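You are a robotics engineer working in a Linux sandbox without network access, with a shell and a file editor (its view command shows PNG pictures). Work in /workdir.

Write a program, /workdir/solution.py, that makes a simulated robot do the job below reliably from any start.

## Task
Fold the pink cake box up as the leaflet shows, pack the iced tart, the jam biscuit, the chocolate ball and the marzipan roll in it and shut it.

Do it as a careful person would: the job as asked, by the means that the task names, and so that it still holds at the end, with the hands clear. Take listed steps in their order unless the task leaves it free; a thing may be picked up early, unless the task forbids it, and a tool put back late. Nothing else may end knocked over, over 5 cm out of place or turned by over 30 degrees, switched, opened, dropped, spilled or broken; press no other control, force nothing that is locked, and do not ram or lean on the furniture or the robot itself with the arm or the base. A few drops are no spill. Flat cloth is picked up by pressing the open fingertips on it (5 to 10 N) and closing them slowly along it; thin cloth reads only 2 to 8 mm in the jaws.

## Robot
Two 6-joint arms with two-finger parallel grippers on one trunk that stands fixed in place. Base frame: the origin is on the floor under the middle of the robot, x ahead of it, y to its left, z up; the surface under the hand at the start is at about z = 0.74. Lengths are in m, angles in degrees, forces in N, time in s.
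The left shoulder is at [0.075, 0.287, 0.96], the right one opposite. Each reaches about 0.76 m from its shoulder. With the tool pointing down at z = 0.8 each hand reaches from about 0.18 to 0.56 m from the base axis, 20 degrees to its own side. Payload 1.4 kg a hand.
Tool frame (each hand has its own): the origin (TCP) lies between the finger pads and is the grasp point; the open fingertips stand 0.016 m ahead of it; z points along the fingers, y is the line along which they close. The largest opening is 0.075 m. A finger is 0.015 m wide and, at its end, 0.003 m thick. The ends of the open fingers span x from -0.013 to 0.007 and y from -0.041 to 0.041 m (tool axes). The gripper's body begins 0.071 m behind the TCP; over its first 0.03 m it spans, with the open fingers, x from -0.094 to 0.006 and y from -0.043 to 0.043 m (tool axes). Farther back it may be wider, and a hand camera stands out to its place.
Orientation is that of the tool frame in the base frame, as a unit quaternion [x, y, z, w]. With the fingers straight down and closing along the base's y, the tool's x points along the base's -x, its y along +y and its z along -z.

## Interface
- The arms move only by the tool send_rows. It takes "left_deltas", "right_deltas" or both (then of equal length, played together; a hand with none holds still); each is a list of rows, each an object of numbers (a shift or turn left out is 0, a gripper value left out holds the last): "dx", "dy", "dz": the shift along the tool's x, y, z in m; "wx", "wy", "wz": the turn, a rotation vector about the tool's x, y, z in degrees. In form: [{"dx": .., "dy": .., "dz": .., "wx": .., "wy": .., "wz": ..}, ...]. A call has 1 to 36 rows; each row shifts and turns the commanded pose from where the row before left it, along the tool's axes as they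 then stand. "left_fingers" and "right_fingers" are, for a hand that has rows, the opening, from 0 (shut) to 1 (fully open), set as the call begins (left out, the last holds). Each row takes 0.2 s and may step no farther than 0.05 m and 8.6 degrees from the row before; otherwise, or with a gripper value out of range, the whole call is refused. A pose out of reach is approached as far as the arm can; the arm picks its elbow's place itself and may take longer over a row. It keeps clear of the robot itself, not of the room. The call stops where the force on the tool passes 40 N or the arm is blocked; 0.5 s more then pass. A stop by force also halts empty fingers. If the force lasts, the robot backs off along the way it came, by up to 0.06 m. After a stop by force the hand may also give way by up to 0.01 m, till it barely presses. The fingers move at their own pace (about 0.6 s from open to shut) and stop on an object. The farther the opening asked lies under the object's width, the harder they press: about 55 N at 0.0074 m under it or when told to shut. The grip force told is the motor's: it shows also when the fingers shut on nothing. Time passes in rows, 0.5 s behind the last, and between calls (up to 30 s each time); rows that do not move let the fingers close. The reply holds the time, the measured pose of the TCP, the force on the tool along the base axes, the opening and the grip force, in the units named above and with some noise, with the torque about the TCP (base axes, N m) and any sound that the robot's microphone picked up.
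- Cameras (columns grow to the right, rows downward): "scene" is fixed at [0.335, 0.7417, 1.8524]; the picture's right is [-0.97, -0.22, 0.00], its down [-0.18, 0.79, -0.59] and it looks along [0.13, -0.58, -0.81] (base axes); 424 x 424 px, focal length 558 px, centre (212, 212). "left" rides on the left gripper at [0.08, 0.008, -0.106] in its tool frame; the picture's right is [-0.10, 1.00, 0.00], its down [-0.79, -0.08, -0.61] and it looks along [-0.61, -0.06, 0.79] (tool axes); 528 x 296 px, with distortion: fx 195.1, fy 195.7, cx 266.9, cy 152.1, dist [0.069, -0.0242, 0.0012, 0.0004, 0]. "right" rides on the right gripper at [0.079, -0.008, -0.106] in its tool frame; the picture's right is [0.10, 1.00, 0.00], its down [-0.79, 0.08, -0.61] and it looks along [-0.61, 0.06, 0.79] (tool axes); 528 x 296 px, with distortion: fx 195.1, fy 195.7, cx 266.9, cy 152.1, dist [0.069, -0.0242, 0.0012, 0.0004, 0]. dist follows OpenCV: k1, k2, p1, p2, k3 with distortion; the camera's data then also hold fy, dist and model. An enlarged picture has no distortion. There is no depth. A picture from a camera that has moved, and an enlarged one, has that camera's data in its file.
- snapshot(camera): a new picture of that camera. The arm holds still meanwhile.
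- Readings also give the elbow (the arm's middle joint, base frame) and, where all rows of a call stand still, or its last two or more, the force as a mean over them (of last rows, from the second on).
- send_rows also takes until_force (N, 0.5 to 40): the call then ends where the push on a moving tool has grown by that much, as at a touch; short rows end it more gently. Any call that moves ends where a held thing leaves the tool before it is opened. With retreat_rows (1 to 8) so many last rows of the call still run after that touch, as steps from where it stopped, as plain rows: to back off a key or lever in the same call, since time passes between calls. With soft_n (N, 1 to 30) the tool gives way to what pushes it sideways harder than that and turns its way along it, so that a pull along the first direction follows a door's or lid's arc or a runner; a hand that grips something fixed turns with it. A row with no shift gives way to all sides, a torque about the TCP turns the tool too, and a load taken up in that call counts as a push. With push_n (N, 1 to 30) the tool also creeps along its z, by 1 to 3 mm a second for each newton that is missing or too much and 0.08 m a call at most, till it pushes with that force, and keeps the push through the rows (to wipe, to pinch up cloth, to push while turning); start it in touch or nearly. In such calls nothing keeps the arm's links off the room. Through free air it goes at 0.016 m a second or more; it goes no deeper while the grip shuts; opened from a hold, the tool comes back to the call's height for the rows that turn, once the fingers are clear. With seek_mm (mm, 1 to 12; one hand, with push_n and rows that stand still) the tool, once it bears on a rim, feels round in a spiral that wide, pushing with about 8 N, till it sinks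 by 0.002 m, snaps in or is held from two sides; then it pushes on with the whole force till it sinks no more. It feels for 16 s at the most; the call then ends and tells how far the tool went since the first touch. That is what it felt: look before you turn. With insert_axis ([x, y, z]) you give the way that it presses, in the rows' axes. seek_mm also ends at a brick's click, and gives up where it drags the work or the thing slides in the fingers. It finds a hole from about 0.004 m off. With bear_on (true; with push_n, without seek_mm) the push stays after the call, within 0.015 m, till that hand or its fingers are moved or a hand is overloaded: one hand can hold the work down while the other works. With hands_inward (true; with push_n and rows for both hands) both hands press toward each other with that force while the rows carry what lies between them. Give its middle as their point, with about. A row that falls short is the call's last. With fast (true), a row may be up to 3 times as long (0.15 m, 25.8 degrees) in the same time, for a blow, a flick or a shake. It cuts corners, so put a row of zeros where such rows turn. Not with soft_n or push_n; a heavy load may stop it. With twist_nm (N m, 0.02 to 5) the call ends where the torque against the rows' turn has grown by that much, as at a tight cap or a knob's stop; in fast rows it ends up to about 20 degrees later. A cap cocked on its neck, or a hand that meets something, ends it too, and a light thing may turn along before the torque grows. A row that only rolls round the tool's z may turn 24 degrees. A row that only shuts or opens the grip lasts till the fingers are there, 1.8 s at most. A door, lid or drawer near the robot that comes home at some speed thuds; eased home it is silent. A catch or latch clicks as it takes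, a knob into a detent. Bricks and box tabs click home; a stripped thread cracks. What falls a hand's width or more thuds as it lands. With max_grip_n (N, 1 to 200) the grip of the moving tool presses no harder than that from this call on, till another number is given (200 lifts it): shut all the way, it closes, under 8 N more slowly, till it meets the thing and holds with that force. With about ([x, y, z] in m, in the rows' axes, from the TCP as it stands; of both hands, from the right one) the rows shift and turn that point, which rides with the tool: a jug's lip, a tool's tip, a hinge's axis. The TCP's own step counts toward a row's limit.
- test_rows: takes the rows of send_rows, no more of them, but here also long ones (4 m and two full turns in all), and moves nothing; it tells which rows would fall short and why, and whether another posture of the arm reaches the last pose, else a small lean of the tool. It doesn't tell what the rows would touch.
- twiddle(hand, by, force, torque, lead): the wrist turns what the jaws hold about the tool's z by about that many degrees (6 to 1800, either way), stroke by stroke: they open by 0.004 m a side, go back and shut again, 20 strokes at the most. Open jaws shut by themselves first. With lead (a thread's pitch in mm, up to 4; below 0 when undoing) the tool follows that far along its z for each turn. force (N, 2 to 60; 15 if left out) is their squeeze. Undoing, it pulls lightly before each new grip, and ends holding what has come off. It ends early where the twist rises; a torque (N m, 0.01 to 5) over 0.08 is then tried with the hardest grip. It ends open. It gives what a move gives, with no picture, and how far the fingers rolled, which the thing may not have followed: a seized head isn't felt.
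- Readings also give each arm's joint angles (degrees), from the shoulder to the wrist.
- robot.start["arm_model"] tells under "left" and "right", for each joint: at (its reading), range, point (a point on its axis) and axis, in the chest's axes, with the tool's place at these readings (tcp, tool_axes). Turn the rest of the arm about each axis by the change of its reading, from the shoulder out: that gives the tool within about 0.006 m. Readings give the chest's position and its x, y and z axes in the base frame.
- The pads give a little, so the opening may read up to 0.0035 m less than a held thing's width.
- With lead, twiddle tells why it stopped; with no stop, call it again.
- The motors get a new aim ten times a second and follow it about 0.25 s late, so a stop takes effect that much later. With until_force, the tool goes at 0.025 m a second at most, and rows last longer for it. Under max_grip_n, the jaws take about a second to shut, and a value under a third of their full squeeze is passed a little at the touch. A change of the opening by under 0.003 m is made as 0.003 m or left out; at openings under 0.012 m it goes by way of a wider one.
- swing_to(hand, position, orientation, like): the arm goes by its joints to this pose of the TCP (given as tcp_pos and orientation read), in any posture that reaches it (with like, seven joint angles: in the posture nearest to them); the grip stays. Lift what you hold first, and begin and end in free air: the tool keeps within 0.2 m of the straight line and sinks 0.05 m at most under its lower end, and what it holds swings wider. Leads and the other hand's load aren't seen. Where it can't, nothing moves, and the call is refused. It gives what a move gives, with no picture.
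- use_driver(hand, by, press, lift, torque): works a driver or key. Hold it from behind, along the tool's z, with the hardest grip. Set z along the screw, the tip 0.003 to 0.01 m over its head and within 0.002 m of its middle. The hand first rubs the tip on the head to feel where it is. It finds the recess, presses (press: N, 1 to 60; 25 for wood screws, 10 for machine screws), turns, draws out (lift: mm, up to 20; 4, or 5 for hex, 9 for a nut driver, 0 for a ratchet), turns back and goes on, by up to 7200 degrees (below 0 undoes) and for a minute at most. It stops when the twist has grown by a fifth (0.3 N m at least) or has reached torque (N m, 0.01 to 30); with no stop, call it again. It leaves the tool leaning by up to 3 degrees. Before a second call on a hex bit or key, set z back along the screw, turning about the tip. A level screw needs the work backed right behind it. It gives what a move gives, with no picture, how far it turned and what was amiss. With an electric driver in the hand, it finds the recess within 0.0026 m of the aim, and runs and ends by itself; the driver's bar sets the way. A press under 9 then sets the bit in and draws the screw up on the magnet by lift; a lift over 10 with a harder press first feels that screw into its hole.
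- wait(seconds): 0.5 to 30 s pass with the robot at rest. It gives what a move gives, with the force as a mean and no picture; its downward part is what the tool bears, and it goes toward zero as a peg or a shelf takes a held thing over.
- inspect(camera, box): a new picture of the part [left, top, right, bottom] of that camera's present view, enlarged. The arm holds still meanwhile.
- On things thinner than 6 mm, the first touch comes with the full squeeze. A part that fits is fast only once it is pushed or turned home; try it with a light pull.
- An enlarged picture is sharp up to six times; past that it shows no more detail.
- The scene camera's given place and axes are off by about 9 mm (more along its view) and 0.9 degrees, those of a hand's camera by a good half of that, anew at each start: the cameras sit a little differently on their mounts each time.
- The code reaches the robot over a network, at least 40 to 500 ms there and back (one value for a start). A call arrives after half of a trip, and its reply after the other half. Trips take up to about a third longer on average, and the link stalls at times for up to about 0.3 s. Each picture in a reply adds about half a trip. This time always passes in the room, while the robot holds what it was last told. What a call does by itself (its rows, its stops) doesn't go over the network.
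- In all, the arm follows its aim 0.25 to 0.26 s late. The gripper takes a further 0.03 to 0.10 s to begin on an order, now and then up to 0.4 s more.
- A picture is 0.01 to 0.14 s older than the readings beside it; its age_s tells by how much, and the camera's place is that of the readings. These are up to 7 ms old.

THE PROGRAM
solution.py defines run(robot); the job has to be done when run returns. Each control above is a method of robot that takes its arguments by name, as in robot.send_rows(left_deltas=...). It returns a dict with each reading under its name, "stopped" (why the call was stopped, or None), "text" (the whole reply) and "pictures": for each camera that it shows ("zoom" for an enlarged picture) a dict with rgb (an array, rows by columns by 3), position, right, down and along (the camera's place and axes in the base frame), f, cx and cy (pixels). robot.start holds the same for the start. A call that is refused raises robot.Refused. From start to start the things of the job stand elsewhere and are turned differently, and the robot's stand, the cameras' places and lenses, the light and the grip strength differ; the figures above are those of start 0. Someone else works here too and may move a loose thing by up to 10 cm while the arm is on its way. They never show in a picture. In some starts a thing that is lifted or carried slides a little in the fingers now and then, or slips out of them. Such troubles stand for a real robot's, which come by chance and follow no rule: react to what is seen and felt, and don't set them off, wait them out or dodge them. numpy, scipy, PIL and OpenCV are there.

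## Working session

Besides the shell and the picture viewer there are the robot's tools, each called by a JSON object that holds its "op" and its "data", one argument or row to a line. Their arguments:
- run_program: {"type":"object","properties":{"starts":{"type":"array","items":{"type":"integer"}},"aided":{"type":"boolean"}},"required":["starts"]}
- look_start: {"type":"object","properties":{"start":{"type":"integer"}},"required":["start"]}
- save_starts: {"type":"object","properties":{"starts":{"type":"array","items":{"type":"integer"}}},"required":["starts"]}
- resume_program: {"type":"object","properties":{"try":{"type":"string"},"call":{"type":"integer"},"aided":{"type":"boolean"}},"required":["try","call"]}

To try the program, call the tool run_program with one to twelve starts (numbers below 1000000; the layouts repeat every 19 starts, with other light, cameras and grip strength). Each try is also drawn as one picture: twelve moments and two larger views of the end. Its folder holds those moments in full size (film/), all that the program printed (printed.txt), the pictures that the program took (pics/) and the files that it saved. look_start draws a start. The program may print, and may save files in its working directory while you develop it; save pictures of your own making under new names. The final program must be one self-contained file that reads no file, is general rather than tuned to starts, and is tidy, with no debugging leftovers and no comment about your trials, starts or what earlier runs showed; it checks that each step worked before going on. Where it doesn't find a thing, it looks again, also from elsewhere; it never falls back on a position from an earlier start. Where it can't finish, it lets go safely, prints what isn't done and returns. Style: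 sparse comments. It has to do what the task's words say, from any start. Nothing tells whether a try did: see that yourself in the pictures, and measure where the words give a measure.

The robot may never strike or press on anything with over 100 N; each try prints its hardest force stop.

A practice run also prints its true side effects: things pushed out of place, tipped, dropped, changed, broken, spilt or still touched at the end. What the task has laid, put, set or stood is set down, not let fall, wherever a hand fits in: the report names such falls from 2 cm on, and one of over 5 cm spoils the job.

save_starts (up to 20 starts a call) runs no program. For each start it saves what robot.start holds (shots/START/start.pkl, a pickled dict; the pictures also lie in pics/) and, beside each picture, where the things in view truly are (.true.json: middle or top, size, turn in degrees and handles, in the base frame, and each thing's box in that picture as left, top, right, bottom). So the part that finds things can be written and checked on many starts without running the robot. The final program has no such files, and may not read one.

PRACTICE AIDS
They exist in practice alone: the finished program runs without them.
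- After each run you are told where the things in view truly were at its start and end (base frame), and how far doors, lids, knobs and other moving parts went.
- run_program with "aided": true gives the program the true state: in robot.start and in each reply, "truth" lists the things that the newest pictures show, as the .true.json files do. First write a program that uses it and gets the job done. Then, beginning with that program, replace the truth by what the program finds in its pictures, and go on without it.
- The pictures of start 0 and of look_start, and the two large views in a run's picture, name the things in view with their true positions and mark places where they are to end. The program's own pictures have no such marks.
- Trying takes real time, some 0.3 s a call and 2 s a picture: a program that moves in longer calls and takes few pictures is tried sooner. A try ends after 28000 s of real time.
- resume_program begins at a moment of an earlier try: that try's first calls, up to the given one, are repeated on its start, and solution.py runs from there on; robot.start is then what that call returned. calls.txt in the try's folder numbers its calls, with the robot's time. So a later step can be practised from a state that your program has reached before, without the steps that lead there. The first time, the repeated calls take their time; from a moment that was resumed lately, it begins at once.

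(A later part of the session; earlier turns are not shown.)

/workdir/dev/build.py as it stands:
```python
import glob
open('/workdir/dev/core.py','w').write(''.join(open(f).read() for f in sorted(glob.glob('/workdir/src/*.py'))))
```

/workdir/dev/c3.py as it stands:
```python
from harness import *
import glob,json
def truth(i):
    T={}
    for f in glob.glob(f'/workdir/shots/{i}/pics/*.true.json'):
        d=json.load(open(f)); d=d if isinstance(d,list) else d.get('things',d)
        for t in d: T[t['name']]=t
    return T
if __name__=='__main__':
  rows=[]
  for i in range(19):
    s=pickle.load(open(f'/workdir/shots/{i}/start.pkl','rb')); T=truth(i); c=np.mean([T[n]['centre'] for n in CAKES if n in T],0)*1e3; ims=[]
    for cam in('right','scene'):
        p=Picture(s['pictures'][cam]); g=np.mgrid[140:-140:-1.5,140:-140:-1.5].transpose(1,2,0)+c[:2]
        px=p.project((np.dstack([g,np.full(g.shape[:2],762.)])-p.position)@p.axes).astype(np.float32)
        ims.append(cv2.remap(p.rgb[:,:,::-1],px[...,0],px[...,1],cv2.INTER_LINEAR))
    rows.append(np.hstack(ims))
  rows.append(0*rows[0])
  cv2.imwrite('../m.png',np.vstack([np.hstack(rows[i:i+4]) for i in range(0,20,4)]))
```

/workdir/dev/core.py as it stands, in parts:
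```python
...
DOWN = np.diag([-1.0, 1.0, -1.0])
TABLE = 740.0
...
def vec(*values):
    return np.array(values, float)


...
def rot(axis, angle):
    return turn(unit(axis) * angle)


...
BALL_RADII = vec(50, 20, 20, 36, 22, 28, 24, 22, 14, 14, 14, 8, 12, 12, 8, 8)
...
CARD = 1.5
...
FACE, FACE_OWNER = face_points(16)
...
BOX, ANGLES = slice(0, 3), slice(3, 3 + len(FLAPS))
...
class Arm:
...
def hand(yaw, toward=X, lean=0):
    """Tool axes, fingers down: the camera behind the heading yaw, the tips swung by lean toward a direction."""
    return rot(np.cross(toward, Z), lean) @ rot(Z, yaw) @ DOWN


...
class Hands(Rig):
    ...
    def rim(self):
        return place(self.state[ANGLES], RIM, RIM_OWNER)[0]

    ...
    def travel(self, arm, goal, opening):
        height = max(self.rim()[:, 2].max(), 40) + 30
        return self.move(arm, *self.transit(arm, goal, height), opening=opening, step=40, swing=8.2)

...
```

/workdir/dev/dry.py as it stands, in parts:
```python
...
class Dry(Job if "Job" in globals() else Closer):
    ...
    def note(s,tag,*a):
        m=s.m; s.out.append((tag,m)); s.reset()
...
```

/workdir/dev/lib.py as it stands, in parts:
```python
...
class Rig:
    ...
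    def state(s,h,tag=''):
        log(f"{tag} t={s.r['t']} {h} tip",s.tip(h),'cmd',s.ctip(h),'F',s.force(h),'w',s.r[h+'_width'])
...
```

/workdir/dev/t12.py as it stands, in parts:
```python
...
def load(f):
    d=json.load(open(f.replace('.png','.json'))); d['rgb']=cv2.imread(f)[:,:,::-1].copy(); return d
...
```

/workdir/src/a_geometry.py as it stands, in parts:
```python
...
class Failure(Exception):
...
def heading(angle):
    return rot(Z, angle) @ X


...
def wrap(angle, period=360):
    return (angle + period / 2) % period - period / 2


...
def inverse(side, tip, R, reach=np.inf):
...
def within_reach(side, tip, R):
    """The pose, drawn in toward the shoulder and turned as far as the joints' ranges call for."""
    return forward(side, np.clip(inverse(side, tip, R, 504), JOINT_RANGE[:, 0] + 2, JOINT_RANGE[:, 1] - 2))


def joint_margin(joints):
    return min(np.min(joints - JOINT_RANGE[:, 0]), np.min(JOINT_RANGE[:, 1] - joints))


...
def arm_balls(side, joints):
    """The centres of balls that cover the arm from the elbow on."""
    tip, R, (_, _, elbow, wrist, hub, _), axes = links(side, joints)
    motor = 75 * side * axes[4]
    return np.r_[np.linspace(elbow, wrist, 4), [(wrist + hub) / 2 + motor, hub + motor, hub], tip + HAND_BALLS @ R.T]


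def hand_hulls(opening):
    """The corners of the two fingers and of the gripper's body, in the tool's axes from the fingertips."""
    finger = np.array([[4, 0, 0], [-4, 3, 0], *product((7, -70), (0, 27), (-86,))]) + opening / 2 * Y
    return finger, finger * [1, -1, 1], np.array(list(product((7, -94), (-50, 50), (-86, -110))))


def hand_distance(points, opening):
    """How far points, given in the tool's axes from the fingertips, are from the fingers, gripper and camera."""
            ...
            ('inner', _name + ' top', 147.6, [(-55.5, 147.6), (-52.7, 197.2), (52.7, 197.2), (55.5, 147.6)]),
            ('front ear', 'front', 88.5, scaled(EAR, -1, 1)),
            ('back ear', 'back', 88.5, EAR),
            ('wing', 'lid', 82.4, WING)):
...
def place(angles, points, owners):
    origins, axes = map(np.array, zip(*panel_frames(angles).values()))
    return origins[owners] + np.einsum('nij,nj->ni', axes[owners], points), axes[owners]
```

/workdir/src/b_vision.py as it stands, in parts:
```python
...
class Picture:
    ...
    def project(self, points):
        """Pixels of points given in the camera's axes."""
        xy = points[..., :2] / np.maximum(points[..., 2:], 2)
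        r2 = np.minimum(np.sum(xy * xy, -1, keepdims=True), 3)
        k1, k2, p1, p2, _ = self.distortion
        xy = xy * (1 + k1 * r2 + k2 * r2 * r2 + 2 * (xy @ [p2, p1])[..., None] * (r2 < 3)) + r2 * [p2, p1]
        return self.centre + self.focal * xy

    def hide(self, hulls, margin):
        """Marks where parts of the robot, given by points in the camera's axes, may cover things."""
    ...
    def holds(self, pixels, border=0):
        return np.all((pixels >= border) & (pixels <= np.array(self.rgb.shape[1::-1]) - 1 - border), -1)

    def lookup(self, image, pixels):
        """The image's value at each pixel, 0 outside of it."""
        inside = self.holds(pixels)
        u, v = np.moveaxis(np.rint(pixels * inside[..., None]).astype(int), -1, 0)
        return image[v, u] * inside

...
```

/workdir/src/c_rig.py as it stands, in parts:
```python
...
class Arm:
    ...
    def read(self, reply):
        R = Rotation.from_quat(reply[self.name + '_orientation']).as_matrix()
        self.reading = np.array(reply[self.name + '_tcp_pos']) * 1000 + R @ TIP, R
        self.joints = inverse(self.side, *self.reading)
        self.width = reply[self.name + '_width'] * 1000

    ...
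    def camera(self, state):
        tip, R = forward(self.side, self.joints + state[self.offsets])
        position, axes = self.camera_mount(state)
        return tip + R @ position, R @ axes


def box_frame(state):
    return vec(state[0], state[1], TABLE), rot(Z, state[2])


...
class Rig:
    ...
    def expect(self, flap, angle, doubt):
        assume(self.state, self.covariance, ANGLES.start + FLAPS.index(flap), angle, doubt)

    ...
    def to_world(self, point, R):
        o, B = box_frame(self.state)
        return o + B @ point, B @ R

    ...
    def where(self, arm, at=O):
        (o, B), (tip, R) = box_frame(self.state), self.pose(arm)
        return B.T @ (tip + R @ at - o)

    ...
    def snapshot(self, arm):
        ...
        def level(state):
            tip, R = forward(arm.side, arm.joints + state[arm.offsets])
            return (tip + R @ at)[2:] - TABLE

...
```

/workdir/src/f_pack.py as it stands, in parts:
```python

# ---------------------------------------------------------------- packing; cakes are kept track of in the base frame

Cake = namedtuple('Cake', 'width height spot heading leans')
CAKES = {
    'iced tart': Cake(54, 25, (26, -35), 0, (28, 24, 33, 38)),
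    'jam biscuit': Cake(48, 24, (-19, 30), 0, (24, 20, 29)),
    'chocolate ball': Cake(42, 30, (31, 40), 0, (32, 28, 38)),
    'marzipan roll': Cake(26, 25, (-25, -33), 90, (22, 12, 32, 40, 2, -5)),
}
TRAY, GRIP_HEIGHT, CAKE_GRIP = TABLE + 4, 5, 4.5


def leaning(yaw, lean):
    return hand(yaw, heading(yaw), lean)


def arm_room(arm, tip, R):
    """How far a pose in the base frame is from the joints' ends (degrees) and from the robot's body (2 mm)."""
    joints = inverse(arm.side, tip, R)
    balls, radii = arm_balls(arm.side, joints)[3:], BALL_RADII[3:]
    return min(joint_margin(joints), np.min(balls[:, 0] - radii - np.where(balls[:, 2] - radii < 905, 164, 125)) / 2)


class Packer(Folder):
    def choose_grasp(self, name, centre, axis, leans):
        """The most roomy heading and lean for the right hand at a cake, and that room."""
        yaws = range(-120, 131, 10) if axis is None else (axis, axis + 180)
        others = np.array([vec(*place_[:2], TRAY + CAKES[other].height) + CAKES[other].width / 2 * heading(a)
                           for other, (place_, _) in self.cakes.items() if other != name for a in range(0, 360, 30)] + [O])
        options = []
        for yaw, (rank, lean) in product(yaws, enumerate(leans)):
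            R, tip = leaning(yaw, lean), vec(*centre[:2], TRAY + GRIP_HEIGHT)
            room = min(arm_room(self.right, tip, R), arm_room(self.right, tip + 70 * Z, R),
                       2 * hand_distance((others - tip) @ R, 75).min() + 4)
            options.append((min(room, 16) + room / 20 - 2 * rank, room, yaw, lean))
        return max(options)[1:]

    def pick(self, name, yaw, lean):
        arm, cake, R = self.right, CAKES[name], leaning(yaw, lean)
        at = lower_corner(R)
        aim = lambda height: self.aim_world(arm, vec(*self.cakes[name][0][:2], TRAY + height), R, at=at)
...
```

View /workdir/m.png

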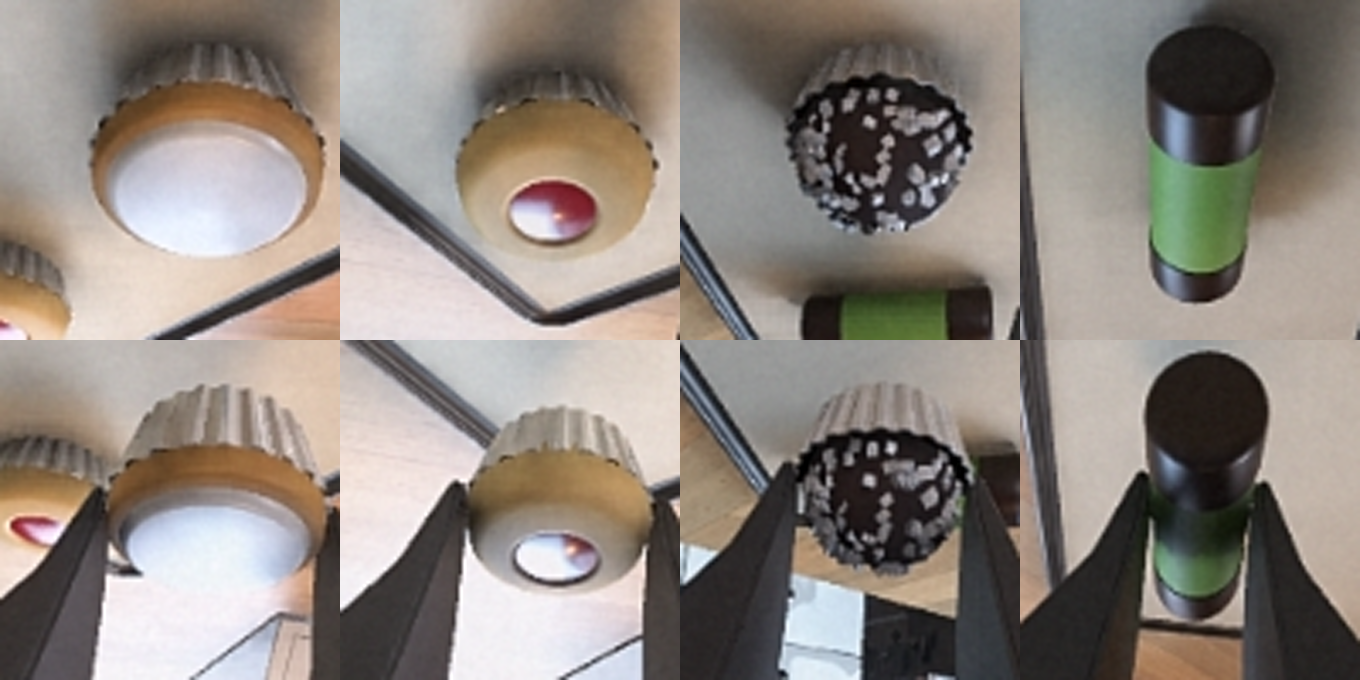

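```bash
cd /workdir; python3 - <<'E'
s=open('src/b_vision.py').read()
s=s.rstrip('\n')+'''


# ---------------------------------------------------------------- the cakes

# Colours as yellowness, redness and lightness against the tray's.
PAPER, ICING, PASTRY, DOUGH, JAM, SPRINKLED, DIPPED, MARZIPAN, CREAM, WOOD, PINK = np.array([
    [0, 0, -0.15], [-0.2, 0, 0], [0.45, 0.2, -0.1], [0.45, 0.1, -0.05], [0, 0.9, -0.2], [-0.15, 0, -0.4], [-0.2, 0, -0.55],
    [0.5, -0.4, -0.15], [0, 0, 0], [0.25, 0.15, -0.05], [-0.1, 0.45, -0.2]])
# A cake's shape is a pile of (colour, rings as radius and place along its axis); the roll lies on its side.
Cake = namedtuple('Cake', 'width height spot heading leans shape')
CAKES = {
    'iced tart': Cake(54, 25, (24, -35), 0, (28, 24, 33, 38),
                      [(PAPER, (20, 0), (27, 15)), (PASTRY, (25.5, 15), (25.5, 21)), (ICING, (22, 22), (17, 25))]),
    'jam biscuit': Cake(48, 24, (-19, 30), 0, (24, 20, 29),
                        [(PAPER, (18, 0), (24, 11)), (DOUGH, (22.5, 11), (22.5, 18), (15, 24)), (JAM, (9.5, 24))]),
    'chocolate ball': Cake(42, 30, (31, 40), 0, (32, 28, 38),
                           [(PAPER, (14, 0), (21, 15)), (SPRINKLED, (19.5, 15), (16, 24), (8, 30))]),
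    'marzipan roll': Cake(26, 25, (-23, -33), 90, (22, 12, 32, 40, 2, -5),
                          [(DIPPED, (13, -33), (13, -20)), (MARZIPAN, (12.5, -20), (12.5, 20)), (DIPPED, (13, 20), (13, 33))]),
}
RING = np.array([heading(angle) for angle in range(0, 360, 15)])
Find = namedtuple('Find', 'score foot axis')


def draw_cake(cake, foot, axis, eye, ground, pixel):
    """How a cake looks from eye, cast on the level 15 above its foot, and the mask of it and its surroundings."""
    half, centre = int(64 / pixel), foot + 15 * Z
    image, mask = np.zeros((2 * half + 1, 2 * half + 1, 3), np.float32) + np.float32(ground), np.zeros((2 * half + 1,) * 2, np.uint8)
    base, R = foot, np.eye(3)
    if axis is not None:
        base, R = foot + cake.height / 2 * Z, rot(Z, axis + 180 * (heading(axis) @ (eye - foot) < 0)) @ rot(Y, 90)
    for colour, *rings in cake.shape:
        points = base + np.vstack([radius * RING + along * Z for radius, along in rings]) @ R.T - eye
        cast = eye + points * (centre[2] - eye[2]) / points[:, 2:] - centre
        outline = cv2.convexHull(np.int32(16 * (half + cast[:, 1::-1] / pixel)))
        cv2.fillConvexPoly(image, outline, colour.tolist(), shift=4)
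        cv2.fillConvexPoly(mask, outline, 1, shift=4)
    blur = np.linalg.norm(eye - foot) / 170 / pixel
    return cv2.GaussianBlur(image, (0, 0), blur), cv2.distanceTransform(1 - mask, cv2.DIST_L2, 3) < 8 / pixel


def match_cake(colours, picture, eye, axes, cake, foot, turns, ground, reach, pixel):
    """The best place for a cake within a square around foot."""
    n = int(reach / pixel) + int(64 / pixel)
    grid = np.mgrid[-n:n + 1, -n:n + 1, 0:1][..., 0].transpose(1, 2, 0) * pixel + foot + 15 * Z
    pixels = np.float32(picture.project((grid - eye) @ axes))
    seen = np.float32(picture.lookup(1 - picture.hidden, pixels))
    if seen.mean() < 0.1:
        return Find(0, foot, None)
    patch = cv2.remap(colours, pixels, None, cv2.INTER_LINEAR) * seen[..., None]
    power, finds = np.sum(patch ** 2, 2), []
    slide = lambda image, kernel: cv2.matchTemplate(image, np.float32(kernel), cv2.TM_CCORR)
    for axis in turns:
        drawing, mask = draw_cake(cake, foot, axis, eye, ground, pixel)
        drawing = (drawing - drawing[mask].mean(0)) * mask[..., None]
        count = np.maximum(slide(seen, mask), 1)
        means = [slide(patch[..., k], mask) / count for k in range(3)]
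        common = slide(patch, drawing) - sum(means[k] * slide(seen, drawing[..., k]) for k in range(3))
        spread, energy = slide(power, mask) - count * sum(mean ** 2 for mean in means), np.sum(drawing ** 2)
        scores = common / np.sqrt(energy * np.maximum(spread, 0.25 * energy))
        best = np.unravel_index(scores.argmax(), scores.shape)
        finds.append(Find(scores[best], foot + np.r_[np.array(best) - int(reach / pixel), 0] * pixel, axis))
    return max(finds, key=lambda find: find.score)


def find_cake(picture, eye, axes, name, foot, reach, grounds):
    """Searches a picture for a cake that stands within reach of foot, on its level."""
    cake, lying, logs = CAKES[name], name == 'marzipan roll', np.log(picture.smooth + 8)
    colours = np.float32(logs @ np.array([[0.5, 0.5, -1], [1, -1, 0], [0.16, 0.16, 0.08]]).T)
    match = lambda *arguments: match_cake(colours, picture, eye, axes, cake, *arguments)
    count, finds = int(np.ceil(reach / 60)), []
    tiles = (np.arange(count) * 2 + 1 - count) * reach / count
    for dx, dy, ground in product(tiles, tiles, grounds):
        finds.append((match(foot + [dx, dy, 0], range(0, 180, 20) if lying else [None], ground, reach / count, 3), ground))
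    refined = []
    for find, ground in sorted(finds, key=lambda entry: -entry[0].score)[:3]:
        for span, step, pixel in ((8, 5, 1.5), (3, 1.5, 0.7)):
            if find.score > 0:
                find = match(find.foot, find.axis + step * np.arange(-2, 3) if lying else [None], ground, span, pixel)
        refined.append(find)
    return max(refined, key=lambda find: find.score)
'''
open('src/b_vision.py','w').write(s)
s=open('src/f_pack.py').read()
s=s[:s.index("Cake = namedtuple")]+s[s.index("TRAY, GRIP_HEIGHT"):]
open('src/f_pack.py','w').write(s)
E
python3 dev/build.py; cd dev; cat > c4.py <<'E'
from c3 import *
import sys
def own(p,w=75,mount=None):
    global M
    p.hide([(h-M[0])@M[1] for h in hand_hulls(w)],5); return p
s=pickle.load(open('/workdir/shots/0/start.pkl','rb')); M=Arm('right',s).mount
def starts():
    for i in range(19):
        s=pickle.load(open(f'/workdir/shots/{i}/start.pkl','rb')); p=own(Picture(s['pictures']['right'])); yield i,p,p.position,p.axes,truth(i)
def closeups(run):
    for k,s in enumerate(pickle.load(open(f'/workdir/runs/{run}/cakes.pkl','rb'))):
        yield k,own(Picture(s['data']),s['w']),*s['cam'],s['truth'],s
if __name__=='__main__':
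  for i,p,e,A,T in starts():
    out=''; t=time.process_time()
    for n in CAKES:
        f=find_cake(p,e,A,n,vec(430,-210,744),240,(CREAM,WOOD)); c=np.array(T[n]['centre'])*1e3
        px=p.project((c-e)@A); vis=p.holds(px,8) and not p.lookup(p.hidden,px); d=np.linalg.norm((f.foot-c)[:2])
        out+=f" | {'v' if vis else '-'} {f.score:.2f} {d:3.0f}"+('!' if vis and d>40 else ' ')+(f" {wrap(f.axis-T[n]['yaw']-90,180):.0f}" if 'roll' in n else '')
    print(f'{i:2d}',out,f'{time.process_time()-t:.1f}s')
E
python3 c4.py
```

```text
 0  | v 0.71  12  | v 0.61  17  | v 0.68  12  | v 0.67  11  0 2.4s
 1  | - 0.47 160  | v 0.78  21  | v 0.79  36  | v 0.78  28  -1 2.4s
 2  | v 0.63  13  | v 0.80  11  | - 0.60  94  | v 0.62  20  3 2.4s
 3  | v 0.59  10  | v 0.85   7  | v 0.83   8  | v 0.90  10  -2 2.6s
 4  | v 0.58  17  | v 0.76  18  | v 0.50  10  | v 0.70  14  2 2.5s
 5  | - 0.52 137  | v 0.62  15  | v 0.63  24  | v 0.62  19  1 2.5s
 6  | v 0.72   7  | v 0.82   7  | v 0.64   8  | - 0.62   2  -3 2.5s
 7  | v 0.64   8  | v 0.79   8  | - 0.36 172  | - 0.38 434  5 2.5s
 8  | v 0.60   9  | v 0.78  10  | v 0.52  11  | v 0.76   7  -1 2.6s
 9  | - 0.41 265  | v 0.80  19  | - 0.44 428  | v 0.73  34  -4 2.6s
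10  | v 0.59  11  | v 0.75  13  | v 0.62  13  | v 0.68  17  -2 2.6s
11  | - 0.59 376  | - 0.42 346  | - 0.36 126  | v 0.70  56! 0 2.6s
12  | - 0.56   8  | v 0.83  14  | v 0.69   3  | v 0.78  22  -1 2.5s
13  | v 0.78  24  | - 0.36 238  | v 0.70  14  | - 0.35 336  16 2.5s
14  | v 0.71  12  | v 0.78  15  | v 0.63  19  | v 0.72  18  -2 2.5s
15  | v 0.73   8  | v 0.83   9  | v 0.68  16  | v 0.77  16  -6 2.5s
16  | v 0.72  12  | v 0.79  16  | v 0.68  30  | v 0.69  22  1 2.4s
17  | v 0.70  21  | v 0.77  18  | v 0.63  32  | v 0.73  29  -6 2.4s
18  | - 0.52 243  | v 0.78  35  | - 0.42 265  | v 0.42 143! -48 2.4s
```

```bash
cd /workdir/dev; cat > c5.py <<'E'
from c4 import *
import core
from collections import defaultdict
acc=defaultdict(list); ims=[]
def measure(p,e,A,n,f,show):
    logs=np.log(p.smooth+8); col=np.float32(logs@np.array([[0.5,0.5,-1],[1,-1,0],[0.16,0.16,0.08]]).T); k=int(64/0.7)
    grid=np.mgrid[-k:k+1,-k:k+1,0:1][...,0].transpose(1,2,0)*0.7+f.foot+15*Z; px=np.float32(p.project((grid-e)@A))
    patch=cv2.remap(col,px,None,cv2.INTER_LINEAR); seen=p.lookup(1-p.hidden,px)>0; c=CAKES[n]
    d=lambda j:draw_cake(c._replace(shape=[(np.ones(3)*(i==j),*r[1:]) for i,r in enumerate(c.shape)]),f.foot,f.axis,e,O,0.7)
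    W=np.stack([d(j)[0][...,0] for j in range(len(c.shape))],-1); m=d(0)[1]&seen
    B=np.c_[W[m],np.ones(m.sum())]; x=np.linalg.lstsq(B,patch[m],rcond=None)[0]
    for j in range(len(c.shape)): acc[n,j].append(x[j])
    acc['tray',0].append(x[-1])
    if show:
        im=cv2.remap(p.rgb[:,:,::-1],px,None,cv2.INTER_LINEAR); im=cv2.resize(im,None,fx=1.4,fy=1.4)
        for j in range(len(c.shape)):
            cs=cv2.findContours(np.uint8(cv2.resize(W[...,j],None,fx=1.4,fy=1.4)>0.5),cv2.RETR_LIST,cv2.CHAIN_APPROX_NONE)[0]; cv2.drawContours(im,cs,-1,(255,255,0))
        ims.append(im[20:-20,20:-20])
for i,p,e,A,T in starts():
    for n in CAKES:
        c=np.array(T[n]['centre'])*1e3; px=p.project((c-e)@A)
        if not(p.holds(px,12) and not p.lookup(p.hidden,px)): continue
        f=find_cake(p,e,A,n,vec(*c[:2],744),40,(CREAM,))
        if f.score>0.5: measure(p,e,A,n,f,False)
for k,p,e,A,T,s in closeups('064_start0'):
    if k%4 in(1,2):
        n=s['name']; c=np.array(T[n]['centre'])*1e3; f=find_cake(p,e,A,n,vec(*c[:2],744),40,(CREAM,)); print(n,f'{f.score:.2f}',(f.foot-c)[:2],f.axis,end='; '); measure(p,e,A,n,f,True)
print()
for k,v in acc.items(): print(k,np.median(v,0).round(2).tolist(),np.std(v,0).round(2).tolist())
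cv2.imwrite('../m.png',np.vstack([np.hstack(ims[0::2]),np.hstack(ims[1::2])]))
E
python3 c5.py
```

```text
iced tart 0.76 [-1.5  8.2] None; iced tart 0.75 [-3.   8.3] None; jam biscuit 0.71 [-1.5  9. ] None; jam biscuit 0.59 [-4.5  9.7] None; chocolate ball 0.59 [-1.5  8.2] None; chocolate ball 0.60 [-3.8 10.5] None; marzipan roll 0.69 [-1.5  2.3] 56.5; marzipan roll 0.64 [-3.   1.5] 55.0; 
('iced tart', 0) [0.18, 0.12, -0.56] [0.2, 0.12, 0.17]
('iced tart', 1) [0.33, 0.2, -0.1] [0.06, 0.03, 0.06]
('iced tart', 2) [-0.11, -0.04, 0.09] [0.03, 0.02, 0.02]
('tray', 0) [0.12, 0.07, 2.09] [0.08, 0.05, 0.06]
('jam biscuit', 0) [0.05, 0.07, -0.62] [0.17, 0.13, 0.21]
('jam biscuit', 1) [0.29, 0.1, -0.08] [0.03, 0.02, 0.03]
('jam biscuit', 2) [0.37, 0.97, -0.28] [0.14, 0.31, 0.1]
('chocolate ball', 0) [0.09, 0.03, -0.15] [0.09, 0.04, 0.08]
('chocolate ball', 1) [-0.02, 0.03, -0.29] [0.05, 0.02, 0.04]
('marzipan roll', 0) [0.01, 0.05, -0.32] [0.06, 0.07, 0.12]
('marzipan roll', 1) [0.39, -0.26, -0.17] [0.12, 0.05, 0.11]
('marzipan roll', 2) [0.03, 0.1, -0.41] [0.07, 0.09, 0.07]
```

View /workdir/m.png

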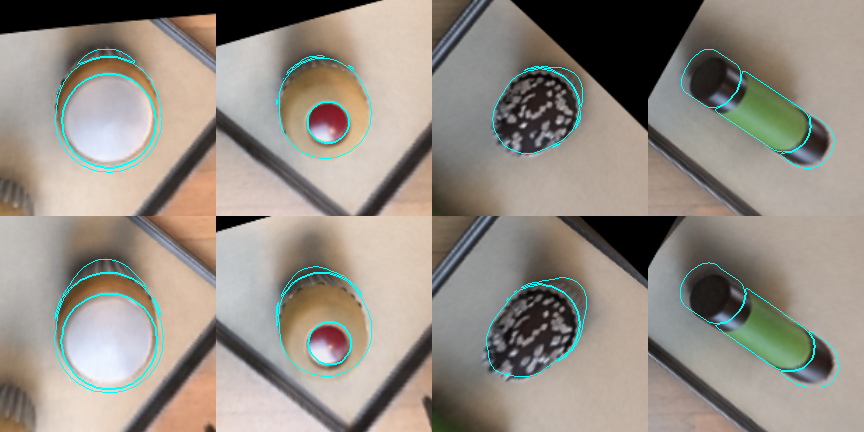

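```bash
cd /workdir; python3 - <<'E'
s=open('src/b_vision.py').read()
old=s[s.index("PAPER, ICING"):s.index("RING = ")]
new='''PAPER, ICING, PASTRY, DOUGH, JAM, SPRINKLED, DIPPED, MARZIPAN, CREAM, WOOD, PINK = np.array([
    [0.08, 0.05, -0.25], [-0.12, -0.04, 0.08], [0.35, 0.2, -0.1], [0.31, 0.1, -0.08], [0.3, 0.85, -0.26], [-0.03, 0.03, -0.32],
    [0, 0.07, -0.4], [0.4, -0.28, -0.17], [0, 0, 0], [0.22, 0.15, -0.06], [-0.05, 0.4, -0.2]])
# A cake's shape is a pile of (colour, rings as radius and place along its axis); the roll lies on its side.
Cake = namedtuple('Cake', 'width height spot shape')
CAKES = {
    'iced tart': Cake(54, 25, (24, -35), [(PAPER, (20, 0), (26.5, 15)), (PASTRY, (25.5, 15), (24.5, 21)), (ICING, (21.5, 22), (17, 25))]),
    'jam biscuit': Cake(48, 24, (-19, 30), [(PAPER, (18, 0), (23.5, 11)), (DOUGH, (22.5, 11), (21.5, 17), (15, 23)), (JAM, (9.5, 24))]),
    'chocolate ball': Cake(42, 30, (31, 40), [(PAPER, (14, 0), (20.5, 14)), (SPRINKLED, (19.5, 14), (17, 23), (9, 30))]),
    'marzipan roll': Cake(26, 25, (-23, -33), [(DIPPED, (13, -33), (13, -20)), (MARZIPAN, (12.5, -20), (12.5, 20)), (DIPPED, (13, 20), (13, 33))]),
}
'''
s=s.replace(old,new)
open('src/b_vision.py','w').write(s)
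open('src/f_pack.py','w').write('''# ---------------------------------------------------------------- packing; cakes are kept track of in the base frame

TRAY, GRIP_HEIGHT, CAKE_GRIP = TABLE + 4, 4, 4.5
PACK_POSE = vec(335, 140, 38)
TRAY_VIEWS = ((420, -230, 80), (470, -190, 0), (330, -200, 0), (420, -120, 80), (420, -330, 70), (400, 0, 60))


def leaning(yaw, lean):
    return hand(yaw, heading(yaw), lean)


def arm_room(arm, tip, R):
    """How far a pose in the base frame is from the joints' ends (degrees) and from the robot's body (2 mm)."""
    joints = inverse(arm.side, tip, R)
    balls, radii = arm_balls(arm.side, joints)[3:], BALL_RADII[3:]
    return min(joint_margin(joints), np.min(balls[:, 0] - radii - np.where(balls[:, 2] - radii < 905, 164, 125)) / 2)


def cake_outline(name, find):
    cake = CAKES[name]
    ends = [O] if find.axis is None else [20 * heading(find.axis), -20 * heading(find.axis)]
    return np.vstack([find.foot + end + cake.width / 2 * RING + 0.7 * cake.height * Z for end in ends])


class Packer(Folder):
    def spot(self, name):
        return self.to_world(vec(*CAKES[name].spot, CARD), DOWN)[0]

    def sight(self, name, picture, foot, reach, grounds=(CREAM, WOOD)):
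        return find_cake(picture, *self.right.camera(self.state), name, foot, reach, grounds)

    def survey_tray(self, name, views):
        """Searches for the cakes from above until the one named is found."""
        for x, y, yaw in views:
            self.travel(self.right, within_reach(-1, vec(x, y, 940), leaning(yaw, -12)), 75)
            picture = self.snapshot(self.right)
            for each in set(CAKES) - set(self.packed) - set(self.cakes):
                find = self.sight(each, picture, vec(420, y + 30, TRAY), 270)
                if find.score > 0.62:
                    self.cakes[each] = find
            if name in self.cakes:
                return
        raise Failure(f'the {name} is not to be found')

    def choose_grasp(self, name):
        """The lean, and the headings at the cake and at its spot in the box, that leave the right hand most room."""
        cake, find, (o, B) = CAKES[name], self.cakes[name], box_frame(self.state)
        card = o + np.r_[self.rim(), place(self.state[ANGLES], FACE, FACE_OWNER)[0]] @ B.T
        things = np.vstack([card[card[:, 2] > TABLE + 4]] + [cake_outline(*item) for item in self.cakes.items() if item[0] != name])

        def room(foot, yaw, lean, opening):
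            R, tip = leaning(yaw, lean), foot + GRIP_HEIGHT * Z
            least = min(arm_room(self.right, tip, R), arm_room(self.right, tip + 70 * Z, R),
                        *[2 * hand_distance((things - tip - rise * Z) @ R, opening).min() + 4 for rise in (0, 30)])
            return min(least, 14) + least / 20

        if find.axis is None:
            at_cake, in_box = range(-120, 131, 10), self.state[2] + np.arange(-40, 91, 10)
        else:
            at_cake, in_box = (find.axis, find.axis + 180), [self.state[2] + 90]
        options = []
        for lean in range(-20, 45, 4):
            take = max((room(find.foot, yaw, lean, min(75, cake.width + 26)), yaw) for yaw in at_cake)
            give = max((room(self.spot(name), yaw, lean, cake.width + 6), yaw) for yaw in in_box)
            options.append((min(take[0], give[0]) - abs(lean - 22) / 8, lean, take[1], give[1]))
        self.note(f'{name} {np.rint(max(options))}')
        return max(options)[1:]
''')
E
python3 dev/build.py; cd dev; cat > d13.py <<'E'
from dry import *
from c3 import truth
BX={f'{s} {p}':90 for s in('left','right') for p in('outer','top','inner','front ear','back ear')}
for i in range(19):
    g=Dry(335,140,38,front=88,back=90,lid=-43,lw=42); T=truth(i)
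    for f in BX: g.expect(f,90,1)
    g.cakes={n:Find(1,vec(*T[n]['centre'][:2],0.744)*1e3,T[n]['yaw']+90 if 'roll' in n else None) for n in CAKES}
    for n in CAKES:
        g.choose_grasp(n); g.cakes[n]=Find(1,g.spot(n),128 if 'roll' in n else None)
    print(i,*[t[t.index('['):] for t,_ in g.out])
E
time python3 d13.py; python3 c4.py | awk '{printf "%s;",$0} END{print ""}' | tr -s ' ' | sed 's/ [0-9.]*s;/\n/g'
```

```text
0 [ 12.  44. -20.  18.] [15. 20. 10. 48.] [  9.  44. -50.  58.] [ -2.  24.  55. 128.]
1 [12. 44. 30. 18.] [15. 20. 10. 48.] [ 9. 44. 30. 58.] [ -2.  24.  93. 128.]
2 [12. 44. 50. 18.] [15. 20. 60. 48.] [ 9. 44. 30. 58.] [ -2.  24. 387. 128.]
3 [12. 44. 50. 18.] [ 15.  20. -40.  48.] [ 9. 44.  0. 58.] [ -2.  24. 424. 128.]
4 [ 12.  44. -50.  18.] [15. 20. 60. 48.] [  9.  44. -70.  58.] [ -2.  24.  82. 128.]
5 [12. 44. 20. 18.] [15. 20.  0. 48.] [ 9. 44. 10. 58.] [ -2.  24. 379. 128.]
6 [12. 44. 60. 18.] [15. 20. 60. 48.] [  9.  44. 100.  58.] [ -3.  12.  -2. 128.]
7 [ 12.  44. -40.  18.] [15. 20. 60. 48.] [  9.  44. 100.  58.] [ -4.  -4.   8. 128.]
8 [12. 44. 30. 18.] [15. 20. 50. 48.] [ 9. 44. 80. 58.] [ -2.  24. -29. 128.]
9 [ -6.  40. 130.  18.] [15. 20. 80. 48.] [ -6.  24. -70.  38.] [ -2.  24.  98. 128.]
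10 [12. 44. 60. 18.] [15. 20. 90. 48.] [ 9. 44. 60. 58.] [ -2.  24. 420. 128.]
11 [12. 44. 40. 18.] [15. 20. 10. 48.] [ 9. 44. 40. 58.] [ -2.  24. -72. 128.]
12 [12. 44. 60. 18.] [15. 20. 60. 48.] [ 9. 44. 60. 58.] [ -2.  24. 431. 128.]
13 [ 12.  44. -30.  18.] [15. 20. 10. 48.] [ 9. 44. 70. 58.] [ -2.  24.  51. 128.]
14 [12. 44. 70. 18.] [15. 20. 30. 48.] [  9.  44. -40.  58.] [ -2.  24. 104. 128.]
15 [ 12.  44. -50.  18.] [ 15.  20. -30.  48.] [ 9. 44. 80. 58.] [ -2.  24.  60. 128.]
16 [12. 44. 50. 18.] [15. 20. 20. 48.] [ 9. 44. 10. 58.] [ -2.  28. 371. 128.]
17 [ 12.  44. -30.  18.] [15. 20. 20. 48.] [ 9. 44. 80. 58.] [ -2.  24.  63. 128.]
18 [ 12.  44. -30.  18.] [15. 20. 20. 48.] [ 9. 44. 30. 58.] [ -2.  24. 396. 128.]
 0 | v 0.84 12 | v 0.56 21 | v 0.69 13 | v 0.69 11 0
 1 | - 0.56 159 | v 0.85 21 | v 0.83 35 | v 0.83 28 -1
 2 | v 0.78 13 | v 0.88 11 | - 0.61 96 | v 0.62 21 2
 3 | v 0.68 10 | v 0.94 7 | v 0.85 9 | v 0.91 10 -2
 4 | v 0.70 17 | v 0.84 18 | v 0.51 8 | v 0.74 13 2
 5 | - 0.54 70 | v 0.65 16 | v 0.72 22 | v 0.66 19 1
 6 | v 0.84 7 | v 0.91 7 | v 0.59 8 | - 0.65 2 -3
 7 | v 0.75 8 | v 0.88 8 | - 0.38 94 | - 0.44 407 -36
 8 | v 0.72 9 | v 0.86 10 | v 0.58 12 | v 0.82 7 -1
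 9 | - 0.44 467 | v 0.87 19 | - 0.47 428 | v 0.77 34 -2
10 | v 0.70 11 | v 0.85 13 | v 0.72 13 | v 0.73 17 -4
11 | - 0.57 171 | - 0.44 346 | - 0.40 161 | v 0.75 56! 0
12 | - 0.66 10 | v 0.90 14 | v 0.79 7 | v 0.82 21 -1
13 | v 0.90 25 | - 0.40 115 | v 0.76 15 | - 0.41 389 -66
14 | v 0.81 12 | v 0.86 15 | v 0.67 18 | v 0.76 18 -4
15 | v 0.85 8 | v 0.92 9 | v 0.66 17 | v 0.81 16 -6
16 | v 0.84 12 | v 0.82 16 | v 0.77 28 | v 0.72 22 0
17 | v 0.82 21 | v 0.79 18 | v 0.67 33 | v 0.77 30 -6
18 | - 0.55 63 | v 0.87 34 | - 0.44 393 | v 0.45 141! -54

real	0m23.575s
user	0m23.653s
sys	0m0.092s
```

```bash
cd /workdir/dev; cat > d14.py <<'E'
from dry import *
from c3 import truth
g=Dry(335,140,38); 
for i in (9,6,7):
  T=truth(i); print(i,{n[:5]:[round(c*1e3) for c in T[n]['centre'][:2]] for n in CAKES},T['marzipan roll']['yaw']+90)
for x,y in ((216,-130),(216,-240),(240,-130),(240,-240),(265,-190),(290,-190)):
    print((x,y),[(l,*map(round,max((min(arm_room(g.right,vec(x,y,z),leaning(h,l)) for z in(748,818)),h) for h in range(-130,131,10)))) for l in(-20,-10,0,12,24,32)])
E
python3 d14.py
```

```text
9 {'iced ': [216, -127], 'jam b': [312, -123], 'choco': [221, -247], 'marzi': [317, -243]} 98.0
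6 {'iced ': [419, -120], 'jam b': [405, -215], 'choco': [300, -103], 'marzi': [286, -198]} -2.0
7 {'iced ': [373, -206], 'jam b': [376, -302], 'choco': [253, -209], 'marzi': [256, -305]} 8.0Traceback (most recent call last):
  File "/workdir/dev/d14.py", line 7, in <module>
    print((x,y),[(l,*map(round,max((min(arm_room(g.right,vec(x,y,z),leaning(h,l)) for z in(748,818)),h) for h in range(-130,131,10)))) for l in(-20,-10,0,12,24,32)])
                               ~~~^^^^^^^^^^^^^^^^^^^^^^^^^^^^^^^^^^^^^^^^^^^^^^^^^^^^^^^^^^^^^^^^^^^^^^^^^^^^^^^^^^^^^^^^^^^^^^^^^^
  File "/workdir/dev/d14.py", line 7, in <genexpr>
    print((x,y),[(l,*map(round,max((min(arm_room(g.right,vec(x,y,z),leaning(h,l)) for z in(748,818)),h) for h in range(-130,131,10)))) for l in(-20,-10,0,12,24,32)])
                                    ~~~^^^^^^^^^^^^^^^^^^^^^^^^^^^^^^^^^^^^^^^^^^^^^^^^^^^^^^^^^^^^^
  File "/workdir/dev/d14.py", line 7, in <genexpr>
    print((x,y),[(l,*map(round,max((min(arm_room(g.right,vec(x,y,z),leaning(h,l)) for z in(748,818)),h) for h in range(-130,131,10)))) for l in(-20,-10,0,12,24,32)])
                                        ~~~~~~~~^^^^^^^^^^^^^^^^^^^^^^^^^^^^^^^^^
  File "/workdir/dev/design.py", line 24, in arm_room
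    for tip,R in poses:
        ^^^^^
ValueError: too many values to unpack (expected 2)
```

```bash
cd /workdir/dev; sed -i 's/^g=Dry/from core import arm_room\ng=Dry/' d14.py; python3 d14.py | tail -6
```

```text
(216, -130) [(-20, 8, -50), (-10, 2, 60), (0, -2, -60), (12, -6, -70), (24, -8, 70), (32, -8, 90)]
(216, -240) [(-20, 8, -50), (-10, 2, 60), (0, -2, -60), (12, -6, -70), (24, -8, -70), (32, -8, 90)]
(240, -130) [(-20, 20, -50), (-10, 14, 60), (0, 10, 60), (12, 6, 70), (24, 4, 70), (32, 4, 90)]
(240, -240) [(-20, 20, 50), (-10, 14, 60), (0, 10, -60), (12, 6, 70), (24, 4, -70), (32, 4, 90)]
(265, -190) [(-20, 33, -50), (-10, 26, 60), (0, 22, -60), (12, 19, -70), (24, 17, 70), (32, 16, 90)]
(290, -190) [(-20, 41, -60), (-10, 39, -60), (0, 35, -60), (12, 31, 70), (24, 29, 90), (32, 29, 90)]
```

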